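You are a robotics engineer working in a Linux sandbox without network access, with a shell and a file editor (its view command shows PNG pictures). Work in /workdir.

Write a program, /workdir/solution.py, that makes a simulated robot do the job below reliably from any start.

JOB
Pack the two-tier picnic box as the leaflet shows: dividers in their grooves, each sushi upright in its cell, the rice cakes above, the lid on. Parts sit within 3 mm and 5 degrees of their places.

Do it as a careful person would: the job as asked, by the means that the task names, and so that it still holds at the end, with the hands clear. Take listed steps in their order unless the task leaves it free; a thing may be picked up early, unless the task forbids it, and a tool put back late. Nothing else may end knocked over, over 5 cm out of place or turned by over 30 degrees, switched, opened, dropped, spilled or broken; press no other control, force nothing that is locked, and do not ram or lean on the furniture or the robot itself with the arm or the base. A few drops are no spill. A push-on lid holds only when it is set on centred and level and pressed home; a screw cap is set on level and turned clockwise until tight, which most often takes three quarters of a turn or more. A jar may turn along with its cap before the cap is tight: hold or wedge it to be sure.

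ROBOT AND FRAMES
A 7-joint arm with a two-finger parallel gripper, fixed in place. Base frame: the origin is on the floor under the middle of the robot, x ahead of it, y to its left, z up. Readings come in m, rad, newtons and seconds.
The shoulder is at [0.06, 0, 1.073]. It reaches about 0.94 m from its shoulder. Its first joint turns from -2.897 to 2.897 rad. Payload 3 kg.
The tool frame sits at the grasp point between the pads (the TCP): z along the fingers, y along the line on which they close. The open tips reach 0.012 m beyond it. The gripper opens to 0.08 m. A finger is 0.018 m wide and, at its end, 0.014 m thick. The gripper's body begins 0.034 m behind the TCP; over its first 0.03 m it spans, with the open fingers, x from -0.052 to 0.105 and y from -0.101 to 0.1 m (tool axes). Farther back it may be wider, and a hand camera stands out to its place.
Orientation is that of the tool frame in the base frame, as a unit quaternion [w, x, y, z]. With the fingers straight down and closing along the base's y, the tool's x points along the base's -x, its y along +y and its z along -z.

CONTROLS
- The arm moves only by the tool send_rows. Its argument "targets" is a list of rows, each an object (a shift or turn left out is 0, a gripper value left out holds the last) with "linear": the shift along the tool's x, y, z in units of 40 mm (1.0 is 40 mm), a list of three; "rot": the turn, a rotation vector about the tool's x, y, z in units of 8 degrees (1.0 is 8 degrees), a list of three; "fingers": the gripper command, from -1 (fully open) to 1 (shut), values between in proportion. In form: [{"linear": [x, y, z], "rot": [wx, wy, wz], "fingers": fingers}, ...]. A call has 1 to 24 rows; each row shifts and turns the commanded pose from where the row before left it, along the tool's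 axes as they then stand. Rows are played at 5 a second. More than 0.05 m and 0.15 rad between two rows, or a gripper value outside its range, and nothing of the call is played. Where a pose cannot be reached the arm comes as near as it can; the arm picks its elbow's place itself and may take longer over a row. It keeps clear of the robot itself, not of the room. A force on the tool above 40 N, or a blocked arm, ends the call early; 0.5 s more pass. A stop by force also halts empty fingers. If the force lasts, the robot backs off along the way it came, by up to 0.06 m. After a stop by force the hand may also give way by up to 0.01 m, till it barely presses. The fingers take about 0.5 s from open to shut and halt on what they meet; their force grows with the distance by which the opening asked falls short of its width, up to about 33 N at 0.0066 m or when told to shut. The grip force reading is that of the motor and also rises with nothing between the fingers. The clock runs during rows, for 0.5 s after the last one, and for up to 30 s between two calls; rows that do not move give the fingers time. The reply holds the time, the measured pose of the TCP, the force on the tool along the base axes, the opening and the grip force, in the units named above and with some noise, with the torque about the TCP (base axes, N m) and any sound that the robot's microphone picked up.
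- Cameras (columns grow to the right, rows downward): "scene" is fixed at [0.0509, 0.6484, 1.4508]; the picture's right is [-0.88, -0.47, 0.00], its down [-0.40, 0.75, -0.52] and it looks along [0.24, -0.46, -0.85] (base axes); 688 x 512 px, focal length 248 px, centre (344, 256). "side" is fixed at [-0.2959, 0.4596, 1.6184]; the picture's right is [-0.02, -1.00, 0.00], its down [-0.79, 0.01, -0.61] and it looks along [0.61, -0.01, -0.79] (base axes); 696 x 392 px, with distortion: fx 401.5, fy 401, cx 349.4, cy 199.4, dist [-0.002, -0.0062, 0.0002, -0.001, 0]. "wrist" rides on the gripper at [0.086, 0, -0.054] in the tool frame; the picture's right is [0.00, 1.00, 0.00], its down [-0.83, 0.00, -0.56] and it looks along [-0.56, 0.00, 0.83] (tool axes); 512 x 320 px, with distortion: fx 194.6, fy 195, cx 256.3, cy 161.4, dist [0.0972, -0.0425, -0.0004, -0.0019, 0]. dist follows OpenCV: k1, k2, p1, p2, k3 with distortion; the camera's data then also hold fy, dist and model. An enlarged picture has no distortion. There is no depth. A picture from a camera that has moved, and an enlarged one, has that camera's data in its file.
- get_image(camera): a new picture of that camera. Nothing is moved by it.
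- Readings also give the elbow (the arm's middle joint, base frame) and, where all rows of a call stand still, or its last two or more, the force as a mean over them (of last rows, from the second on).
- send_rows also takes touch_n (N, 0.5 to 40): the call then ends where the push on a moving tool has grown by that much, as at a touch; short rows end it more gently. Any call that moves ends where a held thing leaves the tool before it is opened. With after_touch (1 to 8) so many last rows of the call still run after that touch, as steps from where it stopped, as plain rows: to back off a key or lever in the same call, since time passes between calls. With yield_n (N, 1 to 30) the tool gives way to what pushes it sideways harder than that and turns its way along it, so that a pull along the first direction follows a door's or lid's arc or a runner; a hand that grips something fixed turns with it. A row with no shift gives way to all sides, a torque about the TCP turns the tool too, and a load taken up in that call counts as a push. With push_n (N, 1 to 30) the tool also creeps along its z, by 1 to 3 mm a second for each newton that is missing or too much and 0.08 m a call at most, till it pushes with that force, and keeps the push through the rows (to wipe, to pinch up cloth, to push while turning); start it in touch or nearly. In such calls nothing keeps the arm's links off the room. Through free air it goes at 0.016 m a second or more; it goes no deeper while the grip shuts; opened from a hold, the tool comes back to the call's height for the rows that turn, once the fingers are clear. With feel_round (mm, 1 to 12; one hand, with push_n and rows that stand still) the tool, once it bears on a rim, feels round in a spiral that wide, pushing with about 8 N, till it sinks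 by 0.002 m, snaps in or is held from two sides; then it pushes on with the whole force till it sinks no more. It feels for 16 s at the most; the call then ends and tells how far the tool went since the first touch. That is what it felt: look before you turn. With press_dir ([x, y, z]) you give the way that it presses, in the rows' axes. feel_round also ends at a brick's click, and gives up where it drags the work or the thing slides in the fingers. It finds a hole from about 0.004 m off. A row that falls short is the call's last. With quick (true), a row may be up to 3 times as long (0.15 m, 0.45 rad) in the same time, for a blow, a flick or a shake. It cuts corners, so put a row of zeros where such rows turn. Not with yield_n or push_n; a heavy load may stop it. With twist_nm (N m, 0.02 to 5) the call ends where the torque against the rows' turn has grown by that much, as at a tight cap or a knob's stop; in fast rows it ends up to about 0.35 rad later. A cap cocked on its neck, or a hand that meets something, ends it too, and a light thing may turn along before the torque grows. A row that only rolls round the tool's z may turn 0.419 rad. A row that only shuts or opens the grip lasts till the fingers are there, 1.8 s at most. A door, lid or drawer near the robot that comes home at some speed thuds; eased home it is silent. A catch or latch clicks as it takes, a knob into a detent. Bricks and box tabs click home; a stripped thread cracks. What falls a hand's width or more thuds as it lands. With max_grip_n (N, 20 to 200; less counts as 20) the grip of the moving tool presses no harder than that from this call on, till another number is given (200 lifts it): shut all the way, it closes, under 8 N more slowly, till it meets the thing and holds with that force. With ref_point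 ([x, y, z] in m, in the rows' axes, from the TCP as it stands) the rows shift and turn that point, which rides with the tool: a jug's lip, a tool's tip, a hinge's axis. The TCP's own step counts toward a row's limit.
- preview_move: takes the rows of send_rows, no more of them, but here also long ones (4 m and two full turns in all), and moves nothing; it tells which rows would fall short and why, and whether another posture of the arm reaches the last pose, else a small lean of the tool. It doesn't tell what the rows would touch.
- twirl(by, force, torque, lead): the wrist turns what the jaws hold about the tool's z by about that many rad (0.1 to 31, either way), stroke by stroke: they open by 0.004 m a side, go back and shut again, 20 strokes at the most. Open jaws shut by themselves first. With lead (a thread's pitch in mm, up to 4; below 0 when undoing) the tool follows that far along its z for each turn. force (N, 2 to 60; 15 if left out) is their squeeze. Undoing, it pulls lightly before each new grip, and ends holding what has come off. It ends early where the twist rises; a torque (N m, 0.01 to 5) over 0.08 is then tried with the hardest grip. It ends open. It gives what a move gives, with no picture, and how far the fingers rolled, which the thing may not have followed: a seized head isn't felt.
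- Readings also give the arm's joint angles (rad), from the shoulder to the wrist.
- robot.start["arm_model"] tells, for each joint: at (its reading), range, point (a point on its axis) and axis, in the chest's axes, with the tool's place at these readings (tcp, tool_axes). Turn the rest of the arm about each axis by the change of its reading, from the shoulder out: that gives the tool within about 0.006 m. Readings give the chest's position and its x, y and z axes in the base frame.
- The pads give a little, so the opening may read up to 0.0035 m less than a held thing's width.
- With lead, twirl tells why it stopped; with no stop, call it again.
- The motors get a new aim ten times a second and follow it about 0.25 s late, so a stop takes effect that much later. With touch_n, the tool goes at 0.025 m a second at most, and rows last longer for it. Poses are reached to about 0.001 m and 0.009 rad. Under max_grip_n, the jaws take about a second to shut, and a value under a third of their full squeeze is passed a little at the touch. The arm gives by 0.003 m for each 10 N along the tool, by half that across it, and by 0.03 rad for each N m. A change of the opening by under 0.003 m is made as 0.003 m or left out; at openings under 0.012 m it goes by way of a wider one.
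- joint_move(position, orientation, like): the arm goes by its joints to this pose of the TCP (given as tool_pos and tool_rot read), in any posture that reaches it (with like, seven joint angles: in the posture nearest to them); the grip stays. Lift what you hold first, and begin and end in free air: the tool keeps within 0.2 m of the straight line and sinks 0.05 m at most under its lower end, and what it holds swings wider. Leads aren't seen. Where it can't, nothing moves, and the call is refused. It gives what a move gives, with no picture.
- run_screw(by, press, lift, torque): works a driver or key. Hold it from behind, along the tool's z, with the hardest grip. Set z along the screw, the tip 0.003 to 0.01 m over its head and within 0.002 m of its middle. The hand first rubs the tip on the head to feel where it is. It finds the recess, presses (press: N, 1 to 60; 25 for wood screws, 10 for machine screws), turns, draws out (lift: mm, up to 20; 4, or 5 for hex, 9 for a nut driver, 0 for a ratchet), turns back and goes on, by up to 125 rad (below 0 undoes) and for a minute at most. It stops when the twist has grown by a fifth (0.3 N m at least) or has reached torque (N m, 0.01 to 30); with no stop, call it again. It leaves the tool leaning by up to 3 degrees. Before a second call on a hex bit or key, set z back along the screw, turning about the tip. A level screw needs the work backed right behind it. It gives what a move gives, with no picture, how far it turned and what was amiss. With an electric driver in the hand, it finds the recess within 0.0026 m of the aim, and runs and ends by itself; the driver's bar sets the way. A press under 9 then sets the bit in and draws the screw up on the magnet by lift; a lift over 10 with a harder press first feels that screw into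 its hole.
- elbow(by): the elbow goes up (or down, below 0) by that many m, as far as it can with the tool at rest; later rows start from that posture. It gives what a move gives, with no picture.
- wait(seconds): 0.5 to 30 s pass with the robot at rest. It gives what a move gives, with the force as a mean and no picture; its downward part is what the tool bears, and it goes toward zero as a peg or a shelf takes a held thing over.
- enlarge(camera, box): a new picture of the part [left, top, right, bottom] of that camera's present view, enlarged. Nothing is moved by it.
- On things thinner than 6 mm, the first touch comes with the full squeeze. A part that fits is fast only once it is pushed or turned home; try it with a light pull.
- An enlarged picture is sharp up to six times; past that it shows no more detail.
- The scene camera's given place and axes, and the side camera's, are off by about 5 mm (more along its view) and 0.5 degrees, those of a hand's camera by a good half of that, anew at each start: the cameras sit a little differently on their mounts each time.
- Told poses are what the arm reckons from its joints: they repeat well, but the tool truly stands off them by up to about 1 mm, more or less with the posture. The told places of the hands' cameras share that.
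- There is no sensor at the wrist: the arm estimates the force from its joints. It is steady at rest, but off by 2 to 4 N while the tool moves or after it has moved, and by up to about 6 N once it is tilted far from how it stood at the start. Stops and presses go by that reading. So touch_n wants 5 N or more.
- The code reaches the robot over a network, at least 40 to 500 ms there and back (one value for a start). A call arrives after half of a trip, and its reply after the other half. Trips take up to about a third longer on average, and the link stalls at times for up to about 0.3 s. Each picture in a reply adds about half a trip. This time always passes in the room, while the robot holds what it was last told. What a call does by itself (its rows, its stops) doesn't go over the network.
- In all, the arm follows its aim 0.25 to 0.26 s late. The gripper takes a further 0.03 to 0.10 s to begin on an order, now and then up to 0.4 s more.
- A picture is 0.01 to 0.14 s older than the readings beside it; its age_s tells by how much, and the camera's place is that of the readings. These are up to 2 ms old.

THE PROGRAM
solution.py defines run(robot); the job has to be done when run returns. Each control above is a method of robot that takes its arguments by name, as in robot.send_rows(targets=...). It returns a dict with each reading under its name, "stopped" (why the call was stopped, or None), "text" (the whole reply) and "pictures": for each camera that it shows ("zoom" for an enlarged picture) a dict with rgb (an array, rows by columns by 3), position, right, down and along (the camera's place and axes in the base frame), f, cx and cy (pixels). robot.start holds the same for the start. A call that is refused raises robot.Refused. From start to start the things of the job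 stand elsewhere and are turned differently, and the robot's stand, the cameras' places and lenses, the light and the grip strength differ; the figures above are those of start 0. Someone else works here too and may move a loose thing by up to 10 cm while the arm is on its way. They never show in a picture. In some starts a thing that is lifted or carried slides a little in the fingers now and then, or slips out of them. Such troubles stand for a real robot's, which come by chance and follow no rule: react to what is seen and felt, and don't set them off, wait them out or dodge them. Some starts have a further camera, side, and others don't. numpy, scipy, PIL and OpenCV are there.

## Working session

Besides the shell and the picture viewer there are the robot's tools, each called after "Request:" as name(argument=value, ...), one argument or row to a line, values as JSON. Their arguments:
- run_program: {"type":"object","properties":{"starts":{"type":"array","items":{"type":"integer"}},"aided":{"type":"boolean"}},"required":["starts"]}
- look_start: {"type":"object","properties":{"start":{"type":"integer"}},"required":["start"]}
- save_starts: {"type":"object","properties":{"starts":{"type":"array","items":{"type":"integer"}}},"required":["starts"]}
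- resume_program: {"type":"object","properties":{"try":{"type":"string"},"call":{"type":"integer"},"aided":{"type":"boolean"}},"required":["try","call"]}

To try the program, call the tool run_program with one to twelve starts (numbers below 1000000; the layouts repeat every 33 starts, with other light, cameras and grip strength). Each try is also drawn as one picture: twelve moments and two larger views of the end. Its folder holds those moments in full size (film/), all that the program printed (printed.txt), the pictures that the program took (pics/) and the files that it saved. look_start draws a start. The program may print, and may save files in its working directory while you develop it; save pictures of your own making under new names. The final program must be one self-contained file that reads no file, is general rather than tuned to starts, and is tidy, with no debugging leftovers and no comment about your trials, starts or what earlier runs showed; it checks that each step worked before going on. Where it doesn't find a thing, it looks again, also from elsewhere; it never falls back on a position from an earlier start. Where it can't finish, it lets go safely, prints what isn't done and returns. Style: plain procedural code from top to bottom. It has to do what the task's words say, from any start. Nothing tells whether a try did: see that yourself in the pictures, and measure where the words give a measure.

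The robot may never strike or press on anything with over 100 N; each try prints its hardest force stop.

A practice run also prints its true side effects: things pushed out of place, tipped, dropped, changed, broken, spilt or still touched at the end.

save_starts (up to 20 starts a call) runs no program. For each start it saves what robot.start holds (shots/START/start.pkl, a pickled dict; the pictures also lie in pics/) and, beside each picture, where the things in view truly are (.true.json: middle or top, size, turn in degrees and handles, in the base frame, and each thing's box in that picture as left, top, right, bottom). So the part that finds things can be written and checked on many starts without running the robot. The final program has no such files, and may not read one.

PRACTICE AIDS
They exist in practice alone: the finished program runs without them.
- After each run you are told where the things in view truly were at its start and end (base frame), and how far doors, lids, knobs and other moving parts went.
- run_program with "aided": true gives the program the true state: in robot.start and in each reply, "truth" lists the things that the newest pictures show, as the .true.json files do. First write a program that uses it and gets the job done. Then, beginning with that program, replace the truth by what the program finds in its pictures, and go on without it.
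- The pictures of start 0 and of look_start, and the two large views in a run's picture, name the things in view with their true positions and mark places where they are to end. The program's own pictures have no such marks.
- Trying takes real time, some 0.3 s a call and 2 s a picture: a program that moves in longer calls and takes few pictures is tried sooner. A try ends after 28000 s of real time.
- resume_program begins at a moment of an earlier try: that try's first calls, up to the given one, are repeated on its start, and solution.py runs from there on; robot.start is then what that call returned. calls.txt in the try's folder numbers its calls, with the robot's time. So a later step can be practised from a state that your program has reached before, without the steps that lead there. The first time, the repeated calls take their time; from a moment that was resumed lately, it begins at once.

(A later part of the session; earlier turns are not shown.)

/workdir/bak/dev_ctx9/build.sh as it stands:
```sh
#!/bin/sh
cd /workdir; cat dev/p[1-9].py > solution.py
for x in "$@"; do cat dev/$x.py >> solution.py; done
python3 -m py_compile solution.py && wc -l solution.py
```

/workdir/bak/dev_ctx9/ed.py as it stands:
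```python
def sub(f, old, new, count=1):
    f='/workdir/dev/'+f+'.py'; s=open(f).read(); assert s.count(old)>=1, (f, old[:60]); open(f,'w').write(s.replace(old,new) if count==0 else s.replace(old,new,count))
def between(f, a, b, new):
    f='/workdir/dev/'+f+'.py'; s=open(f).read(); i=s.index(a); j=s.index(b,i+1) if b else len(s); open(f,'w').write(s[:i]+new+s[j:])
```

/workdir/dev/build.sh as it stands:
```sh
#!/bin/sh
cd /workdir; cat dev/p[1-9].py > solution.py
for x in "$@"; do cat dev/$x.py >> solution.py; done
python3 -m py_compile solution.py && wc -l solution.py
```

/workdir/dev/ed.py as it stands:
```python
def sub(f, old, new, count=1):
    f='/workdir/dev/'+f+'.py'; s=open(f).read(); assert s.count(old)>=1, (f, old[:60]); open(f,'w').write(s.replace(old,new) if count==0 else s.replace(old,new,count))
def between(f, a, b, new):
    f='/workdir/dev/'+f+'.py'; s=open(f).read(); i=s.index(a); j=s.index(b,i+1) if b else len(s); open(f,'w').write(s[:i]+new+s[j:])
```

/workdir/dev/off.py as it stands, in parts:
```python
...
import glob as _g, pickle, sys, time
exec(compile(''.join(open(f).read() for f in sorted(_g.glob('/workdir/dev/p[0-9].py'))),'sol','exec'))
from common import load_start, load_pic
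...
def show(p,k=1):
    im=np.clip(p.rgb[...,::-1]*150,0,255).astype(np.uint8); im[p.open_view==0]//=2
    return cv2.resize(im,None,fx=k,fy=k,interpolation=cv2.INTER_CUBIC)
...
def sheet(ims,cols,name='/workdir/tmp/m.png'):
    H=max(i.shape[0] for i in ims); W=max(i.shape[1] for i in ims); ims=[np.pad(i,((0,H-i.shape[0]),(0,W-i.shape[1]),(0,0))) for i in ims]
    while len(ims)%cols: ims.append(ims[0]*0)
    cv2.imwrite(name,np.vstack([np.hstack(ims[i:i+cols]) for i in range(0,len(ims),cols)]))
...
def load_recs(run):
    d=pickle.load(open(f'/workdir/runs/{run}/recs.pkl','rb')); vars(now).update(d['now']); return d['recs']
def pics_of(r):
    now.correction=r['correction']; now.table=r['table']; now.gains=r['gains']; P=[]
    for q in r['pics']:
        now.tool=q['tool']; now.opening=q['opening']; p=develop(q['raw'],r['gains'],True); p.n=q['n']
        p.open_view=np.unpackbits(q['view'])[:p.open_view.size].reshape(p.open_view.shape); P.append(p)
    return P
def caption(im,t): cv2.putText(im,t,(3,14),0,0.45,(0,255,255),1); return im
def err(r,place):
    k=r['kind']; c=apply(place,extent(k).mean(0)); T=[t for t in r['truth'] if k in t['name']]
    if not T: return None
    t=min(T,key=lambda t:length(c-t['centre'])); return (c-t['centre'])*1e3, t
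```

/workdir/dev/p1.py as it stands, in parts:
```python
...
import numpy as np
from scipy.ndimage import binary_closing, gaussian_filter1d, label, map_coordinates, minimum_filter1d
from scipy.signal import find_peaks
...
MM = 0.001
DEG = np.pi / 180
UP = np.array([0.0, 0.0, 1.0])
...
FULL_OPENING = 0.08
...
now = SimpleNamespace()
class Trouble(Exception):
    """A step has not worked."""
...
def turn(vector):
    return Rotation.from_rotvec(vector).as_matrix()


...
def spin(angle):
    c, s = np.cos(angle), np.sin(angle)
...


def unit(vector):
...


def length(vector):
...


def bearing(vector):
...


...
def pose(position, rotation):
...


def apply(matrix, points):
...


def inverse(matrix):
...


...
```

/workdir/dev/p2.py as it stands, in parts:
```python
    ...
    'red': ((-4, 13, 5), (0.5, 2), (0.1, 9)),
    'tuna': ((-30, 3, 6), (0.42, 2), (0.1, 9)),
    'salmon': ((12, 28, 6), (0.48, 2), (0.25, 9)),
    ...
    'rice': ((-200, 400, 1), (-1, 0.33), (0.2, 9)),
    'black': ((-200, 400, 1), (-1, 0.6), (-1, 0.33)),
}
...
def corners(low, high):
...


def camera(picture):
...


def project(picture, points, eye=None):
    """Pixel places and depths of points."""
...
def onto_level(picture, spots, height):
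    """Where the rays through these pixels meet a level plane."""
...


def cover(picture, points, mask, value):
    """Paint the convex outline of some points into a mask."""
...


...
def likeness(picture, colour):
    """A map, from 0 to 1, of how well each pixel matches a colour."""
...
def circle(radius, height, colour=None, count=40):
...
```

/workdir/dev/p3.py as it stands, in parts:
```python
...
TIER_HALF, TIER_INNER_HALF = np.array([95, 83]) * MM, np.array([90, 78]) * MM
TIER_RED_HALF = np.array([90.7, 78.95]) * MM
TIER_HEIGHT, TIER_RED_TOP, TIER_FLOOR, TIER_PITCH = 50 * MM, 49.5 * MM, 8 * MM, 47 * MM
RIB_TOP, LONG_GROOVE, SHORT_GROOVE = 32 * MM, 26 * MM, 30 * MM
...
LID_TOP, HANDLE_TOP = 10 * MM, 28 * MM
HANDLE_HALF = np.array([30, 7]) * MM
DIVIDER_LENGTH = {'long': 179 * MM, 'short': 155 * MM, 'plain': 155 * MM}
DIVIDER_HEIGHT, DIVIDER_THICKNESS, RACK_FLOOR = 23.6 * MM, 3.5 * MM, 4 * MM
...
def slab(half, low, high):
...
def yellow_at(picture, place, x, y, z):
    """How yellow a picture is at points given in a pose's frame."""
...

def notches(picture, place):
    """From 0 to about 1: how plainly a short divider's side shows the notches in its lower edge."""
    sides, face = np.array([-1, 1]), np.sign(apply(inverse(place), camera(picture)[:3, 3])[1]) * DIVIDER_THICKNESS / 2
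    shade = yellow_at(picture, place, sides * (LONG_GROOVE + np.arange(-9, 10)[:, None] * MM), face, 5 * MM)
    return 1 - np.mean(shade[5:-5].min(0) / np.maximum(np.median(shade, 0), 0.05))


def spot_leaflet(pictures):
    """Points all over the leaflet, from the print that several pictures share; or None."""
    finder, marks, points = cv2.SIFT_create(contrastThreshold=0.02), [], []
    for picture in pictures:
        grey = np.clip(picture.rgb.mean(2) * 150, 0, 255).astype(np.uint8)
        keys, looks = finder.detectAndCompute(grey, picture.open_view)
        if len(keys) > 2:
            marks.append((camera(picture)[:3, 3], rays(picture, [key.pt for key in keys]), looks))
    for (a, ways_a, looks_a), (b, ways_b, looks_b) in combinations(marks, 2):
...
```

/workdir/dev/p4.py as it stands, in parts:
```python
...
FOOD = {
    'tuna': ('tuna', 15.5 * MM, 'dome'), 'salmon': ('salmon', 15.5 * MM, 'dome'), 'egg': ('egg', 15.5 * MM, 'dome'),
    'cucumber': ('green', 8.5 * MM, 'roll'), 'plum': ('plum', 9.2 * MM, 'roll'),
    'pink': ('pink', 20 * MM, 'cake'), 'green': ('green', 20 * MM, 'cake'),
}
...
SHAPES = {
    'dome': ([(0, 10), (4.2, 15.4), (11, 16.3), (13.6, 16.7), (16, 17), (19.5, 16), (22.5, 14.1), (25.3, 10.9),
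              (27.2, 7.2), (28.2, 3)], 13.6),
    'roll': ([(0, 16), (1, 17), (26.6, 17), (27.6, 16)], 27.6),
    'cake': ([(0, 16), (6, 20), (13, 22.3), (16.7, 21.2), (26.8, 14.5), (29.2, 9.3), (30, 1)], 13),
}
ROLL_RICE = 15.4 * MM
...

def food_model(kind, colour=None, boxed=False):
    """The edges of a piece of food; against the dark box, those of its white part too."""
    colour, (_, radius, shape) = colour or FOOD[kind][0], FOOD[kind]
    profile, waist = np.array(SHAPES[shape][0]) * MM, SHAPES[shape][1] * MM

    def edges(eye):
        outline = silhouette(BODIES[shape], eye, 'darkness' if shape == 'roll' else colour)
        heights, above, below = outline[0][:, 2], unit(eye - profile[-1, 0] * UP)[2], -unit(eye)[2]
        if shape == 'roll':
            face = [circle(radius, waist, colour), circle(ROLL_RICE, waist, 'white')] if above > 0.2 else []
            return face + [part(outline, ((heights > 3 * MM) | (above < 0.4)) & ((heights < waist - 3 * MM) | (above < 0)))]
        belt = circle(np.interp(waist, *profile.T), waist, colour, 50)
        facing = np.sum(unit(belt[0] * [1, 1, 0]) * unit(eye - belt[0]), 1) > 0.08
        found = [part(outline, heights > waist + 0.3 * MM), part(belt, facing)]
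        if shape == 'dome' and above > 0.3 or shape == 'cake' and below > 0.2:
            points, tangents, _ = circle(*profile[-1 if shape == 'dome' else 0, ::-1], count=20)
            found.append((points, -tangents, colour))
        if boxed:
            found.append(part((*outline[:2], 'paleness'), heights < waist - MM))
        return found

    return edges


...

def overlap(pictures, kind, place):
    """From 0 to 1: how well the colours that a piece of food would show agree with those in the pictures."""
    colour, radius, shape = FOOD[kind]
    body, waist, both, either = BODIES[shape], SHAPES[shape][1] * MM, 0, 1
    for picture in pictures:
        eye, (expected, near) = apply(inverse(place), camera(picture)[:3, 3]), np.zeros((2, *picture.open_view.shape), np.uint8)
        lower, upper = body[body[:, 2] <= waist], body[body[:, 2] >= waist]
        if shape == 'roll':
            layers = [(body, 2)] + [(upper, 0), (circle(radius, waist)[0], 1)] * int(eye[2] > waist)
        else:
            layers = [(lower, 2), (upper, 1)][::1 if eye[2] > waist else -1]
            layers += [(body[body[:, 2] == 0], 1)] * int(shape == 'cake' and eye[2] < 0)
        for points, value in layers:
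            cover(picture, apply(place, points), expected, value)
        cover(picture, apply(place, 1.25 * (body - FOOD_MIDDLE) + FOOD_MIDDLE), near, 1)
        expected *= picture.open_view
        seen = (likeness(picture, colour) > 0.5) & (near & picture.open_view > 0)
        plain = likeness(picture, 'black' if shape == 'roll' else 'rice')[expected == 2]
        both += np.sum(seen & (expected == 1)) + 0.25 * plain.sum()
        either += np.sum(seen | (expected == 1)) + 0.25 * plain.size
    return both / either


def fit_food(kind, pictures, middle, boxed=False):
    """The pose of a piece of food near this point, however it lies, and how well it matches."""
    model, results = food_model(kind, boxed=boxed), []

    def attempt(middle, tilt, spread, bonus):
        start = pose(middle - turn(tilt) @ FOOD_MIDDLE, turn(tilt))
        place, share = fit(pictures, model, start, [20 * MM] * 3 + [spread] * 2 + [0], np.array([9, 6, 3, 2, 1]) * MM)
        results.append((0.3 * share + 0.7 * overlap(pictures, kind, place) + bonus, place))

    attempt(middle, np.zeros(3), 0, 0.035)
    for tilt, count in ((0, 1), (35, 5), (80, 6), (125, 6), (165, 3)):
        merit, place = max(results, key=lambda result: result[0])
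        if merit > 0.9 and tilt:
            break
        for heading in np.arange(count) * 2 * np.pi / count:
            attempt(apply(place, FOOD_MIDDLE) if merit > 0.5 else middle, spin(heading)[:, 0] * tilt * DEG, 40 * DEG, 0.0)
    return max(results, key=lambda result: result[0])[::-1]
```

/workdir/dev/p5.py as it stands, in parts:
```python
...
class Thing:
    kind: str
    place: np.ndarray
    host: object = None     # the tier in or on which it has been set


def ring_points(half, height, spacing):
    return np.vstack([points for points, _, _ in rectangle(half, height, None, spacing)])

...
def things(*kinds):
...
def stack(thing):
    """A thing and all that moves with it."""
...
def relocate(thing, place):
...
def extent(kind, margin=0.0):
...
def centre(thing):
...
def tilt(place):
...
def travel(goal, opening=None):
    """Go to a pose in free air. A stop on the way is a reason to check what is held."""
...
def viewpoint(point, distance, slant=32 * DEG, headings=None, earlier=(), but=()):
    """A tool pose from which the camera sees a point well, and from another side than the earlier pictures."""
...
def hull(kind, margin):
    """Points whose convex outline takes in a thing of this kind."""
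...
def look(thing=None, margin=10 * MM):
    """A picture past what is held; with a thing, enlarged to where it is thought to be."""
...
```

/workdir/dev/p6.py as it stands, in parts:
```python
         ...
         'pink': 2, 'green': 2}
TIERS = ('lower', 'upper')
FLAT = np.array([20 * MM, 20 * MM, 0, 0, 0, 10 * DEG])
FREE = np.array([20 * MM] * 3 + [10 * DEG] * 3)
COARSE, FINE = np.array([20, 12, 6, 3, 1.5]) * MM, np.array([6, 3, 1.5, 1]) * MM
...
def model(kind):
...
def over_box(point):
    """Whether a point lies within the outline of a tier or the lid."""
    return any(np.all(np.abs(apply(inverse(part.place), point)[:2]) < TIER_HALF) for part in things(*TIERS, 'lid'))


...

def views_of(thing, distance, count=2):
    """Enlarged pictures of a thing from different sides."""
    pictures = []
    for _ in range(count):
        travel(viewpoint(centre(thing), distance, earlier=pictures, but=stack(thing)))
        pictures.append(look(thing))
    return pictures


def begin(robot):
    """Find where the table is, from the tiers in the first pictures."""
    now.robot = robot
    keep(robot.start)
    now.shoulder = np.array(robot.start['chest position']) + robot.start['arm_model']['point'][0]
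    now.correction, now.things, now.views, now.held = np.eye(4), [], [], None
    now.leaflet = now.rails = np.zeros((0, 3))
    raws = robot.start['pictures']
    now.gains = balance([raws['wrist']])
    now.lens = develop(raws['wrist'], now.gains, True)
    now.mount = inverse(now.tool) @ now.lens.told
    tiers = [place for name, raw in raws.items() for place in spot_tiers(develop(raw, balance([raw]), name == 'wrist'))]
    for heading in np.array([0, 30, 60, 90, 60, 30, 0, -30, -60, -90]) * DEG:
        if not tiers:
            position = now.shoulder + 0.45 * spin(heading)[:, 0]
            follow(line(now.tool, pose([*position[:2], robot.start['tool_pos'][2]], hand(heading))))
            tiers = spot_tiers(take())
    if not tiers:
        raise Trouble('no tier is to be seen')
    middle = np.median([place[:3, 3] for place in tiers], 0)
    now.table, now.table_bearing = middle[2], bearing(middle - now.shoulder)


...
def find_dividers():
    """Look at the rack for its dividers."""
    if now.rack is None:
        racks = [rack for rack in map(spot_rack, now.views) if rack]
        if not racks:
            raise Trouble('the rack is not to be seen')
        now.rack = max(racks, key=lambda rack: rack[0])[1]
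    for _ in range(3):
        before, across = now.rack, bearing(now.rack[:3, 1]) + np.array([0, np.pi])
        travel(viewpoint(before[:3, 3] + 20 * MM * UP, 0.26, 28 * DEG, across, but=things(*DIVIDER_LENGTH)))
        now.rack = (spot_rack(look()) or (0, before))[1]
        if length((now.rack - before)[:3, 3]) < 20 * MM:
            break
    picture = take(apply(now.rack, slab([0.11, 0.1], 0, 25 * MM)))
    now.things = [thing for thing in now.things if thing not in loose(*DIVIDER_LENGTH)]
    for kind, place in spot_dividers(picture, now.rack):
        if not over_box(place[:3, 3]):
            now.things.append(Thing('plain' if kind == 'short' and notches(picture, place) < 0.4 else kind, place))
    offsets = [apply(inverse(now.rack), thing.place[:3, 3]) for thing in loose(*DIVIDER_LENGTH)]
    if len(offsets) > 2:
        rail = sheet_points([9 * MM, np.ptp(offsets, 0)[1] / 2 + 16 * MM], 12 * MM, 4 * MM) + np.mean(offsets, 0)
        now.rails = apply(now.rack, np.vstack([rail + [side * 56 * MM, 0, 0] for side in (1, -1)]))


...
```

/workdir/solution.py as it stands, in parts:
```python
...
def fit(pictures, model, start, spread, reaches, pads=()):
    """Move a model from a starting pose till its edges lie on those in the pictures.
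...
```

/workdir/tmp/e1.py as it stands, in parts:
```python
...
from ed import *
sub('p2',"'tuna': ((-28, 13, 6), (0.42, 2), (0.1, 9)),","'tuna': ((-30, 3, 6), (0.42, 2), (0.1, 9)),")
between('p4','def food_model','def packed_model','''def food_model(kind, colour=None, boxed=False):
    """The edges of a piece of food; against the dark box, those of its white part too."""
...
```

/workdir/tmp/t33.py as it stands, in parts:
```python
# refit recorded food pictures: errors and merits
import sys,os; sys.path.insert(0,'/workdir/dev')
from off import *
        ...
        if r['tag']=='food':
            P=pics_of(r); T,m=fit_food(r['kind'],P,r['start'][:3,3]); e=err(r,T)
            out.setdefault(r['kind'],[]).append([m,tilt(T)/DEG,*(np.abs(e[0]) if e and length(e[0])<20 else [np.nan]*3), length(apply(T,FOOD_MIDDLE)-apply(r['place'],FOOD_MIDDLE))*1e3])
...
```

View /workdir/tmp/m.png

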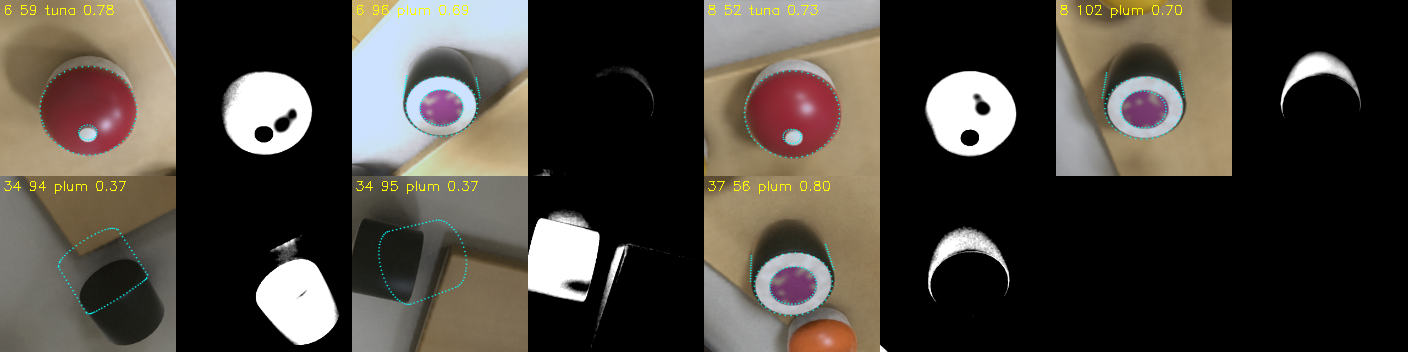

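```bash
cd /workdir && cat > tmp/e2.py <<'E'
import sys; sys.path.insert(0,'/workdir/dev')
from ed import *
sub('p2',"    'tuna': ((-30, 3, 6), (0.42, 2), (0.1, 9)),","    'tuna': ((-28, 13, 6), (0.42, 2), (0.1, 9)),\n    'crimson': ((-30, 3, 6), (0.42, 2), (0.1, 9)),")
sub('p2',"    'black': (","    'wrap': ((-200, 400, 1), (-1, 0.6), (-1, 0.5)),\n    'black': (")
sub('p1',"from scipy.ndimage import binary_closing, gaussian_filter1d, label, map_coordinates, minimum_filter1d","from scipy.ndimage import binary_closing, gaussian_filter, gaussian_filter1d, label, map_coordinates, minimum_filter1d")
sub('p4','''def food_model(kind, colour=None, boxed=False):''','''def tint(kind, boxed):
    """The colour that tells a piece of food from the table, or from the red box."""
    return 'crimson' if boxed and kind == 'tuna' else FOOD[kind][0]


def food_model(kind, colour=None, boxed=False):''')
sub('p4',"colour or FOOD[kind][0], FOOD[kind]","colour or tint(kind, boxed), FOOD[kind]")
sub('p4',"def overlap(pictures, kind, place):","def overlap(pictures, kind, place, boxed):")
sub('p4',"""    colour, radius, shape = FOOD[kind]
    body, waist, both""","""    colour, (_, radius, shape) = tint(kind, boxed), FOOD[kind]
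    body, waist, both""")
sub('p4',"'black' if shape == 'roll' else 'rice'","'wrap' if shape == 'roll' else 'rice'")
sub('p4',"0.3 * share + 0.7 * overlap(pictures, kind, place) + bonus","share ** 0.3 * overlap(pictures, kind, place, boxed) ** 0.7 + bonus")
sub('p4',"def fit_food(kind, pictures, middle, boxed=False):","def fit_food(kind, pictures, middle, boxed):")

sub('p3',"""    for bad""","") if False else None
between('p3','def notches','def spot_leaflet','''def notches(picture, place, kind):
    """From 0 to about 1: how plainly a divider's side shows the notches that one of this kind has."""
    along, height = (SHORT_GROOVE, DIVIDER_HEIGHT - 5 * MM) if kind == 'long' else (LONG_GROOVE, 5 * MM)
    face = np.sign(apply(inverse(place), camera(picture)[:3, 3])[1]) * DIVIDER_THICKNESS / 2
    shade = yellow_at(picture, place, np.array([-1, 1]) * (along + np.arange(-9, 10)[:, None] * MM), face, height)
    return 1 - np.mean(shade[5:-5].min(0) / np.maximum(np.median(shade, 0), 0.05))


''')
sub('p6',"notches(picture, place) < 0.4","notches(picture, place, kind) < 0.4")

sub('p5',"""    host: object = None     # the tier in or on which it has been set
""","""    host: object = None     # the tier in or on which it has been set
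    home: object = None     # where it last stood on the table or the rack
    astray: bool = False    # it has fallen, or is not where it was
    checked: bool = False   # it has been seen to sit right in the box
""")

open('/workdir/dev/p6b.py','w').write('''

# ---------------------------------------------------------------- finding what has gone astray

LID_MARKS = [slab(HANDLE_HALF, LID_TOP, HANDLE_TOP)] + [
    (circle(radius, LID_TOP / MM)[0] + side * np.array([x, y, 0])) * MM
    for (x, y, radius), side in product(((-61, 47, 24), (-25, 56, 14), (-70, 6, 14)), (1, -1))]


def food_patches(kind):
    colour, (_, radius, shape) = tint(kind, True), FOOD[kind]
    profile, waist = SHAPES[shape]
    ring = np.array([(0, 0), *profile, (profile[-1][0], 0)]) * MM
    walked = np.r_[0, np.cumsum(np.linalg.norm(np.diff(ring, axis=0), axis=1))]
    stops = np.column_stack([np.interp(np.linspace(0, walked[-1], 23), walked, axis) for axis in ring.T])
    for row, (low, high) in enumerate(zip(stops, stops[1:])):
        (z, r), (dz, dr) = (low + high) / 2, high - low
        if shape == 'roll':
            shade = 'black' if z < (waist - 0.2) * MM or r > ROLL_RICE else 'rice' if r > radius else colour
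        else:
            shade = colour if z > waist * MM or shape == 'cake' and z < 0.2 * MM else 'rice'
        count = int(3 + 0.8 * r / MM)
        for way in circle(1.0, 0.0, count=count)[0] @ spin(row):
            yield r * way + z * UP, (dz * way - dr * UP) * 2 * np.pi * r / count, shade


def box_patches(box, counts, top, sides, weight=1):
    size = (box[-1] - box[0]) / counts
    for cell, axis, side in product(product(*map(range, counts)), range(3), (0, 1)):
        if cell[axis] == side * (counts[axis] - 1):
            point, normal = box[0] + (np.array(cell) + 0.5) * size, np.zeros(3)
            point[axis], normal[axis] = box[-side][axis], weight * (2 * side - 1) * size.prod() / size[axis]
            yield point, normal, top if normal[2] > 0 else sides


def skin(kind):
    """Patches of a thing's surface about its middle: their places, outward normals times area, and colours."""
    if kind in FOOD:
        patches = food_patches(kind)
    elif kind in DIVIDER_LENGTH:
        patches = box_patches(corners(*extent(kind)), (18, 1, 5), 'gold', 'gold')
    elif kind == 'lid':
        patches = [*box_patches(slab(TIER_HALF, 3 * MM, LID_TOP), (10, 9, 1), 'black', 'black'),
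                   *box_patches(LID_MARKS[0], (6, 2, 2), 'red', 'red', 8)]
    else:
        patches = box_patches(slab(TIER_RED_HALF, 0, TIER_RED_TOP), (9, 8, 2), 'red', 'black')
    points, normals, shades = map(np.array, zip(*patches))
    return points - extent(kind).mean(0), 4 * normals / np.linalg.norm(normals, axis=1).sum(), shades


def unexplained(picture, thing, colour=None):
    """A mask of the picture without the other things that could hide this one, or show this colour of it."""
    mask = np.ones_like(picture.open_view)
    for other in sorted(now.things, key=lambda other: other.place[2, 3]):
        if other is thing or other.astray:
            continue
        cover(picture, apply(other.place, hull(other.kind, 1.5 * MM)), mask, 0)
        if other.kind in TIERS and colour != 'red':
            cover(picture, apply(other.place, slab(TIER_INNER_HALF, TIER_HEIGHT, TIER_HEIGHT)), mask, 1)
        if other.kind == 'lid' and colour != 'black':
            cover(picture, apply(other.place, hull('lid', 2 * MM)), mask, 1)
            for mark in LID_MARKS if colour in ('gold', 'egg') else LID_MARKS[:1]:
                cover(picture, apply(other.place, mark), mask, 0)
    if len(now.leaflet) and colour:
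        cover(picture, now.leaflet[now.leaflet[:, 2] > now.table + 0.025], mask, 0)
    return mask & picture.open_view


def evidence(picture, thing, colour, size):
    """A map of how much each pixel speaks for or against a patch of a thing that has this colour."""
    match = likeness(picture, colour)
    worth = 0.15 if colour == 'rice' else 0.4 if colour == 'black' and thing.kind in FOOD else 1.0
    return (match * (0.3 + worth * (1 - gaussian_filter(match, size, truncate=2))) - 0.3) * unexplained(picture, thing, colour)


def locate(thing, pictures, point, reach):
    """The pose, within reach of a point, in which a thing best accounts for the colours in the pictures."""
    points, normals, shades = skin(thing.kind)
    colours, layer = np.unique(shades, return_inverse=True)
    chance, maps, seeds = np.random.default_rng(0), [], []
    for picture in pictures:
        size = (0.12 if thing.kind in BOX else 0.022) * picture.focal[0] / length(point - camera(picture)[:3, 3])
        layers = np.stack([evidence(picture, thing, colour, size) for colour in colours])
        maps.append(np.pad(layers, ((0, 0), (1, 1), (1, 1))))
        weights = np.maximum(layers.max(0), 0).ravel().astype(float) ** 2 + 1e-6
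        rows, columns = np.divmod(chance.choice(weights.size, 20000, p=weights / weights.sum()), picture.size[0])
        seeds.append(onto_level(picture, np.c_[columns, rows], now.table + 0.12 * chance.random((20000, 1)) ** 2))

    def merits(middles, turns):
        total = 0
        for picture, layers in zip(pictures, maps):
            spots = project(picture, middles[:, None] + points @ turns.transpose(0, 2, 1))[0]
            columns, rows = np.clip(spots + 1.5, 0, picture.size + 1).astype(int).transpose(2, 0, 1)
            sight = unit(np.einsum('nij,ni->nj', turns, camera(picture)[:3, 3] - middles))
            total = total + np.sum(layers[layer, rows, columns] * np.maximum(sight @ normals.T, 0), 1) / len(pictures)
        sunk = np.maximum(0, now.table - MM - middles[:, 2] - (turns[:, 2] @ points.T).min(1))
        return total - 40 * sunk - (np.linalg.norm((middles - point)[:, :2], axis=1) > reach)

    seeds = np.vstack(seeds)
    seeds = seeds[np.linalg.norm((seeds - point)[:, :2], axis=1) < reach]
    middles = chance.permutation(np.vstack([seeds, [point]]))[:6000]
    ranges = [1, 0.5, 1] if thing.kind in FOOD else [1, 0.1, 0.2] if thing.kind in BOX else [1, 0.06, 1]
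    turns = Rotation.from_euler('ZYX', chance.uniform(-np.pi, np.pi, (len(middles), 3)) * ranges).as_matrix()
    nimble = 1.5 / np.maximum(np.linalg.norm(np.abs(points).max(0) * (1 - np.eye(3)), axis=1), 0.018)
    for step in np.geomspace(7, 0.4, 14) * MM:
        kept = int(10 + 30 * step / MM)
        best = np.resize(np.argsort(-merits(middles, turns))[:kept], 900)
        steps = step * (np.arange(900) > kept)[:, None] * chance.random((900, 1)) ** 0.5
        middles = middles[best] + steps * chance.normal(size=(900, 3))
        turns = turns[best] @ turn(steps * nimble * chance.normal(size=(900, 3)))
    return pose(middles[0] - turns[0] @ extent(thing.kind).mean(0), turns[0]), merits(middles[:1], turns[:1])[0]


def turned_about_middle(kind, place, vector):
    middle = extent(kind).mean(0)
    return place @ pose(middle - turn(vector) @ middle, turn(vector))


def fit_freely(thing, pictures):
    """The pose of a rigid thing near its supposed one, however it lies, and how well it matches."""
    kind, thin = thing.kind, thing.kind in DIVIDER_LENGTH
    starts = [thing.place, locate(thing, pictures, centre(thing), 0.05)[0]]
    tilts = [(roll, 0, 0) for roll in (0, 35, -35, 90)] if thin else [*product((0, 15, -15), (0, 15, -15), (0,))]
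    place, share = max((fit(pictures, model(kind), turned_about_middle(kind, start, np.array(angles) * DEG), FREE * 2,
                            np.r_[COARSE[thin:], MM]) for start, angles in product(starts, tilts)), key=lambda result: result[1])
    if thin:
        twins = [place, turned_about_middle(kind, place, [np.pi, 0, 0])]
        place = min(twins, key=tilt) if kind == 'plain' else max(
            twins, key=lambda twin: sum(notches(picture, twin, kind) for picture in pictures))
    return place, share


def measure(thing):
    """Measure a thing from two sides, however it lies. Returns the pictures, or None if it is not there."""
    kind, boxed = thing.kind, over_box(centre(thing))
    if kind in DIVIDER_LENGTH:
        pictures = [view_across(thing, side, 28 * DEG) for side in (0, np.pi)]
    else:
        pictures = views_of(thing, 0.16 if kind in FOOD else 0.27, slant=(22 if boxed else 32) * DEG)
    if kind in FOOD:
        for picture in pictures if boxed else []:
            picture.open_view = unexplained(picture, thing)
        place, merit = fit_food(kind, pictures, centre(thing), boxed)
    else:
        place, merit = fit_freely(thing, pictures)
    if merit < 0.55:
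        return None
    relocate(thing, place)
    return pictures


def seek(thing):
    """Find a thing, near its last place first and then all over the table. Returns the close pictures."""
    last = centre(thing)
    spots = [np.r_[(now.shoulder + 0.55 * spin(now.table_bearing + offset * DEG)[:, 0])[:2], now.table]
             for offset in (-45, -15, 15, 45)]
    for point, reach in [(last, 0.16)] + [(spot, 0.3) for spot in sorted(spots, key=lambda spot: length(spot - last))]:
        pictures = []
        for _ in range(3):
            travel(viewpoint(point, 0.1 + reach * 0.8, 22 * DEG, earlier=pictures, but=stack(thing)), FULL_OPENING)
            pictures.append(look())
        for _ in range(3):
            place, merit = locate(thing, pictures, point, reach)
            if merit < 0.08:
                break
            relocate(thing, place)
            close = measure(thing)
            if close:
                return close
            for picture in pictures:
                cover(picture, apply(place, hull(thing.kind, 4 * MM)), picture.open_view, 0)
    raise Trouble(f'the {thing.kind} piece is not to be found')
''')
sub('p6',"TIERS = ('lower', 'upper')\n","TIERS, BOX = ('lower', 'upper'), ('lower', 'upper', 'lid')\n")
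sub('p6',"for part in things(*TIERS, 'lid'))","for part in things(*BOX))")
between('p6','def views_of','def begin','''def views_of(thing, distance, count=2, slant=32 * DEG):
    """Enlarged pictures of a thing from different sides."""
    pictures = []
    for _ in range(count):
        travel(viewpoint(centre(thing), distance, slant, earlier=pictures, but=stack(thing)), FULL_OPENING)
        pictures.append(look(thing, 14 * MM))
    return pictures


def view_across(divider, sides, slant):
    """An enlarged picture of a divider from one of its long sides."""
    headings = bearing(divider.place[:3, 0]) + np.pi / 2 + np.add.outer(sides, np.array([0, -15, 15, -40, 40]) * DEG).ravel()
    travel(viewpoint(centre(divider), 0.2, slant, headings, but=[divider]))
    return look(divider, 10 * MM)


''')
E
python3 tmp/e2.py; sed -i 's/dev\/p\[1-9\].py/dev\/p[1-9]*.py/' dev/build.sh; sed -i "s#p\[0-9\].py#p[0-9]*.py#" dev/off.py; ls dev/p[1-9]*.py; LC_ALL=C sh -c 'echo dev/p[1-9]*.py'
sed -i "s/r\['start'\]\[:3,3\])/r['start'][:3,3],False)/" tmp/t33.py; python3 tmp/t33.py 2>&1 | tail -8
cat > tmp/t30.py <<'E'
import sys; sys.path.insert(0,'/workdir/dev')
from off import *
def drawskin(im,p,kind,place):
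    pts,n,sh=skin(kind); pts=apply(place,pts+extent(kind).mean(0)); n=n@place[:3,:3].T
    for u,v,s in zip(project(p,pts)[0],np.sum(n*(camera(p)[:3,3]-pts),1),sh):
        if v>0 and abs(u).max()<2000: cv2.circle(im,tuple(np.round(u).astype(int)),0,(255,255,0) if s in('rice','black') else (255,0,0),-1)
ims=[]
for run in sys.argv[1:]:
    R=load_recs(run); out=''
    for r in R:
        if r['tag']!='drop': continue
        P=pics_of(r); th=Thing(r['kind'],r['start']); now.things=[Thing(k,p) for k,p,h in r['things']]+[th]
        place,m=locate(th,P,centre(th),0.25); e=err(r,place)
        out+=f"{P[0].n} {r['kind']} {m:.2f} t{tilt(place)/DEG:.0f} "+('' if e is None else f"{np.round(e[0]).astype(int)} {e[1]['tilt']}")+' | '
        th.place=place; row=[]
        for p in P[:1]:
            im=show(p); drawskin(im,p,th.kind,place); u=np.clip(project(p,centre(th))[0],0,p.size).astype(int); w=50 if th.kind in FOOD else 130
            row.append(cv2.resize(np.pad(im,((w,w),(w,w),(0,0)))[u[1]:u[1]+2*w,u[0]:u[0]+2*w],(120,120)))
        ims.append(caption(np.hstack(row),f"{P[0].n} {r['kind'][:4]} {m:.2f}"))
    print(out)
sheet(ims,11)
E
python3 tmp/t30.py 027_start13 027_start34 027_start37
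```

```text
dev/p1.py
dev/p2.py
dev/p3.py
dev/p4.py
dev/p5.py
dev/p6.py
dev/p6b.py
dev/p7.py
dev/p1.py dev/p2.py dev/p3.py dev/p4.py dev/p5.py dev/p6.py dev/p6b.py dev/p7.py
tuna 13 merit [0.82 0.82 0.95] tilts [0. 0. 0.] err [0.61 0.65 0.42] chg 0.0
salmon 14 merit [0.82 0.82 0.95] tilts [0. 0. 0.] err [0.67 0.73 0.38] chg 0.4
plum 6 merit [0.06 0.42 0.78] tilts [  0. 106. 126.] err  chg 10.5
cucumber 10 merit [0.77 0.78 0.82] tilts [ 1. 21. 23.] err [0.84 1.   0.69] chg 0.7
egg 11 merit [0.81 0.81 0.89] tilts [0. 0. 3.] err [0.76 0.95 0.31] chg 0.0
pink 12 merit [0.84 0.84 0.92] tilts [25. 27. 32.] err  chg 4.9
green 10 merit [0.89 0.9  0.97] tilts [ 0.  0. 21.] err  chg 0.0
60 tuna 0.10 t57 [268 -68   1] 127 | 79 salmon 0.23 t113 [-4 -3  2] 127 | 106 cucumber 0.12 t19 [-4  5  2] 0 | 114 egg 0.36 t20 [ -8  10 -28] 49 | 122 egg 0.51 t4 [0 0 0] 0 | 140 plain 0.77 t108 [-1  2 -4] 90 | 148 pink 0.36 t13  | 156 pink 0.56 t22  | 164 green 0.46 t6  | 172 green 0.49 t2  | 179 lid 0.39 t9 [  7   9 -23] 29 | 
60 tuna 0.50 t17 [-2  0 -7] 0 | 80 salmon 0.03 t156 [378  -8   1] 16 | 114 cucumber 0.21 t17 [-3  4  0] 0 | 122 egg 0.12 t119 [-3 -3 -9] 127 | 130 egg 0.41 t72 [-1  0 -2] 68 | 144 plain 0.15 t34 [  12 -137   56] 7 | 152 pink 0.40 t44  | 160 pink 0.40 t17  | 168 green 0.44 t49  | 176 green 0.47 t9  | 183 lid 0.34 t14 [ -4  11 -28] 32 | 
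46 salmon 0.26 t18 [ 0 -2  2] 0 | 61 plum 0.07 t156  | 77 cucumber 0.20 t13 [-2  0  1] 0 | 85 egg 0.28 t17 [15 36 -7] 160 | 93 egg 0.41 t17 [ 1  2 -8] 0 | 107 plain 0.16 t16 [ -75 -231  -12] 16 | 115 pink 0.61 t3  | 123 pink 0.59 t8  | 131 green 0.65 t2  | 139 green 0.48 t8  | 146 lid 0.61 t8 [  3  -2 -16] 0 | 
```

```bash
cd /workdir && cat > tmp/e3.py <<'E'
import sys; sys.path.insert(0,'/workdir/dev')
from ed import *
between('p6b','def evidence','def locate','''def evidence(picture, thing, colour, size):
    """A map of how much each pixel speaks for or against a patch of a thing that has this colour."""
    match = likeness(picture, colour)
    worth = np.full_like(match, {'rice': 0.1, 'black': 0.6}.get(colour, 1.0))
    for other in things(*BOX) if colour == 'rice' else []:
        cover(picture, apply(other.place, hull(other.kind, -3 * MM)), worth, 0.8)
    rarity = 1 - gaussian_filter(match, size, truncate=2)
    return (match * (0.3 + worth * rarity) - 0.3) * unexplained(picture, thing, colour)


''')
sub('p6b',"""            sight = unit(np.einsum('nij,ni->nj', turns, camera(picture)[:3, 3] - middles))
""","""            sight = camera(picture)[:3, 3] - middles
            nearness = np.clip((camera(picture)[2, 3] - point[2]) / sight[:, 2:], 0, 1.6) ** 2
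            sight = nearness * unit(np.einsum('nij,ni->nj', turns, sight))
""")
E
python3 tmp/e3.py; sed -i 's/place,m=locate(th,P,centre(th),0.25)/place,m=locate(th,P,centre(th),0.2)/' tmp/t30.py; python3 tmp/t30.py 027_start13 027_start34 027_start37
```

```text
60 tuna 0.24 t135 [31 57 88] 127 | 79 salmon 0.58 t120 [-3 -2  4] 127 | 106 cucumber 0.27 t108 [ -60 -141   91] 0 | 114 egg 0.46 t76 [-1  0 11] 49 | 122 egg 0.65 t56 [-2  2  3] 49 | 140 plain 0.78 t80 [ 3  9 25] 90 | 148 pink 0.63 t9  | 156 pink 0.97 t20  | 164 green 0.77 t9  | 172 green 0.92 t8  | 179 lid 0.49 t19 [-9  0 34] 29 | 
60 tuna 0.51 t5 [-2  0 -7] 0 | 80 salmon 0.10 t136 [130 187  87] 16 | 114 cucumber 0.45 t20 [-3  4  1] 0 | 122 egg 0.37 t120 [-2 -3  1] 127 | 130 egg 0.41 t69 [ 0  0 -2] 68 | 144 plain 0.37 t32 [  26 -116   83] 7 | 152 pink 0.91 t175  | 160 pink 0.95 t21  | 168 green 0.45 t45  | 176 green 0.81 t56  | 183 lid 0.47 t31 [ 0 -3  0] 32 | 
46 salmon 0.29 t9 [ 1 -3  8] 0 | 61 plum 0.21 t94  | 77 cucumber 0.37 t74 [ 0 -1 -1] 77 | 85 egg 0.51 t160 [-1  0  6] 160 | 93 egg 0.45 t13 [ 1 -2  2] 0 | 107 plain 0.34 t43 [ -64 -181   19] 16 | 115 pink 0.60 t3  | 123 pink 0.60 t13  | 131 green 0.64 t5  | 139 green 0.49 t31  | 146 lid 0.56 t7 [ 2 -4  5] 0 | 
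```

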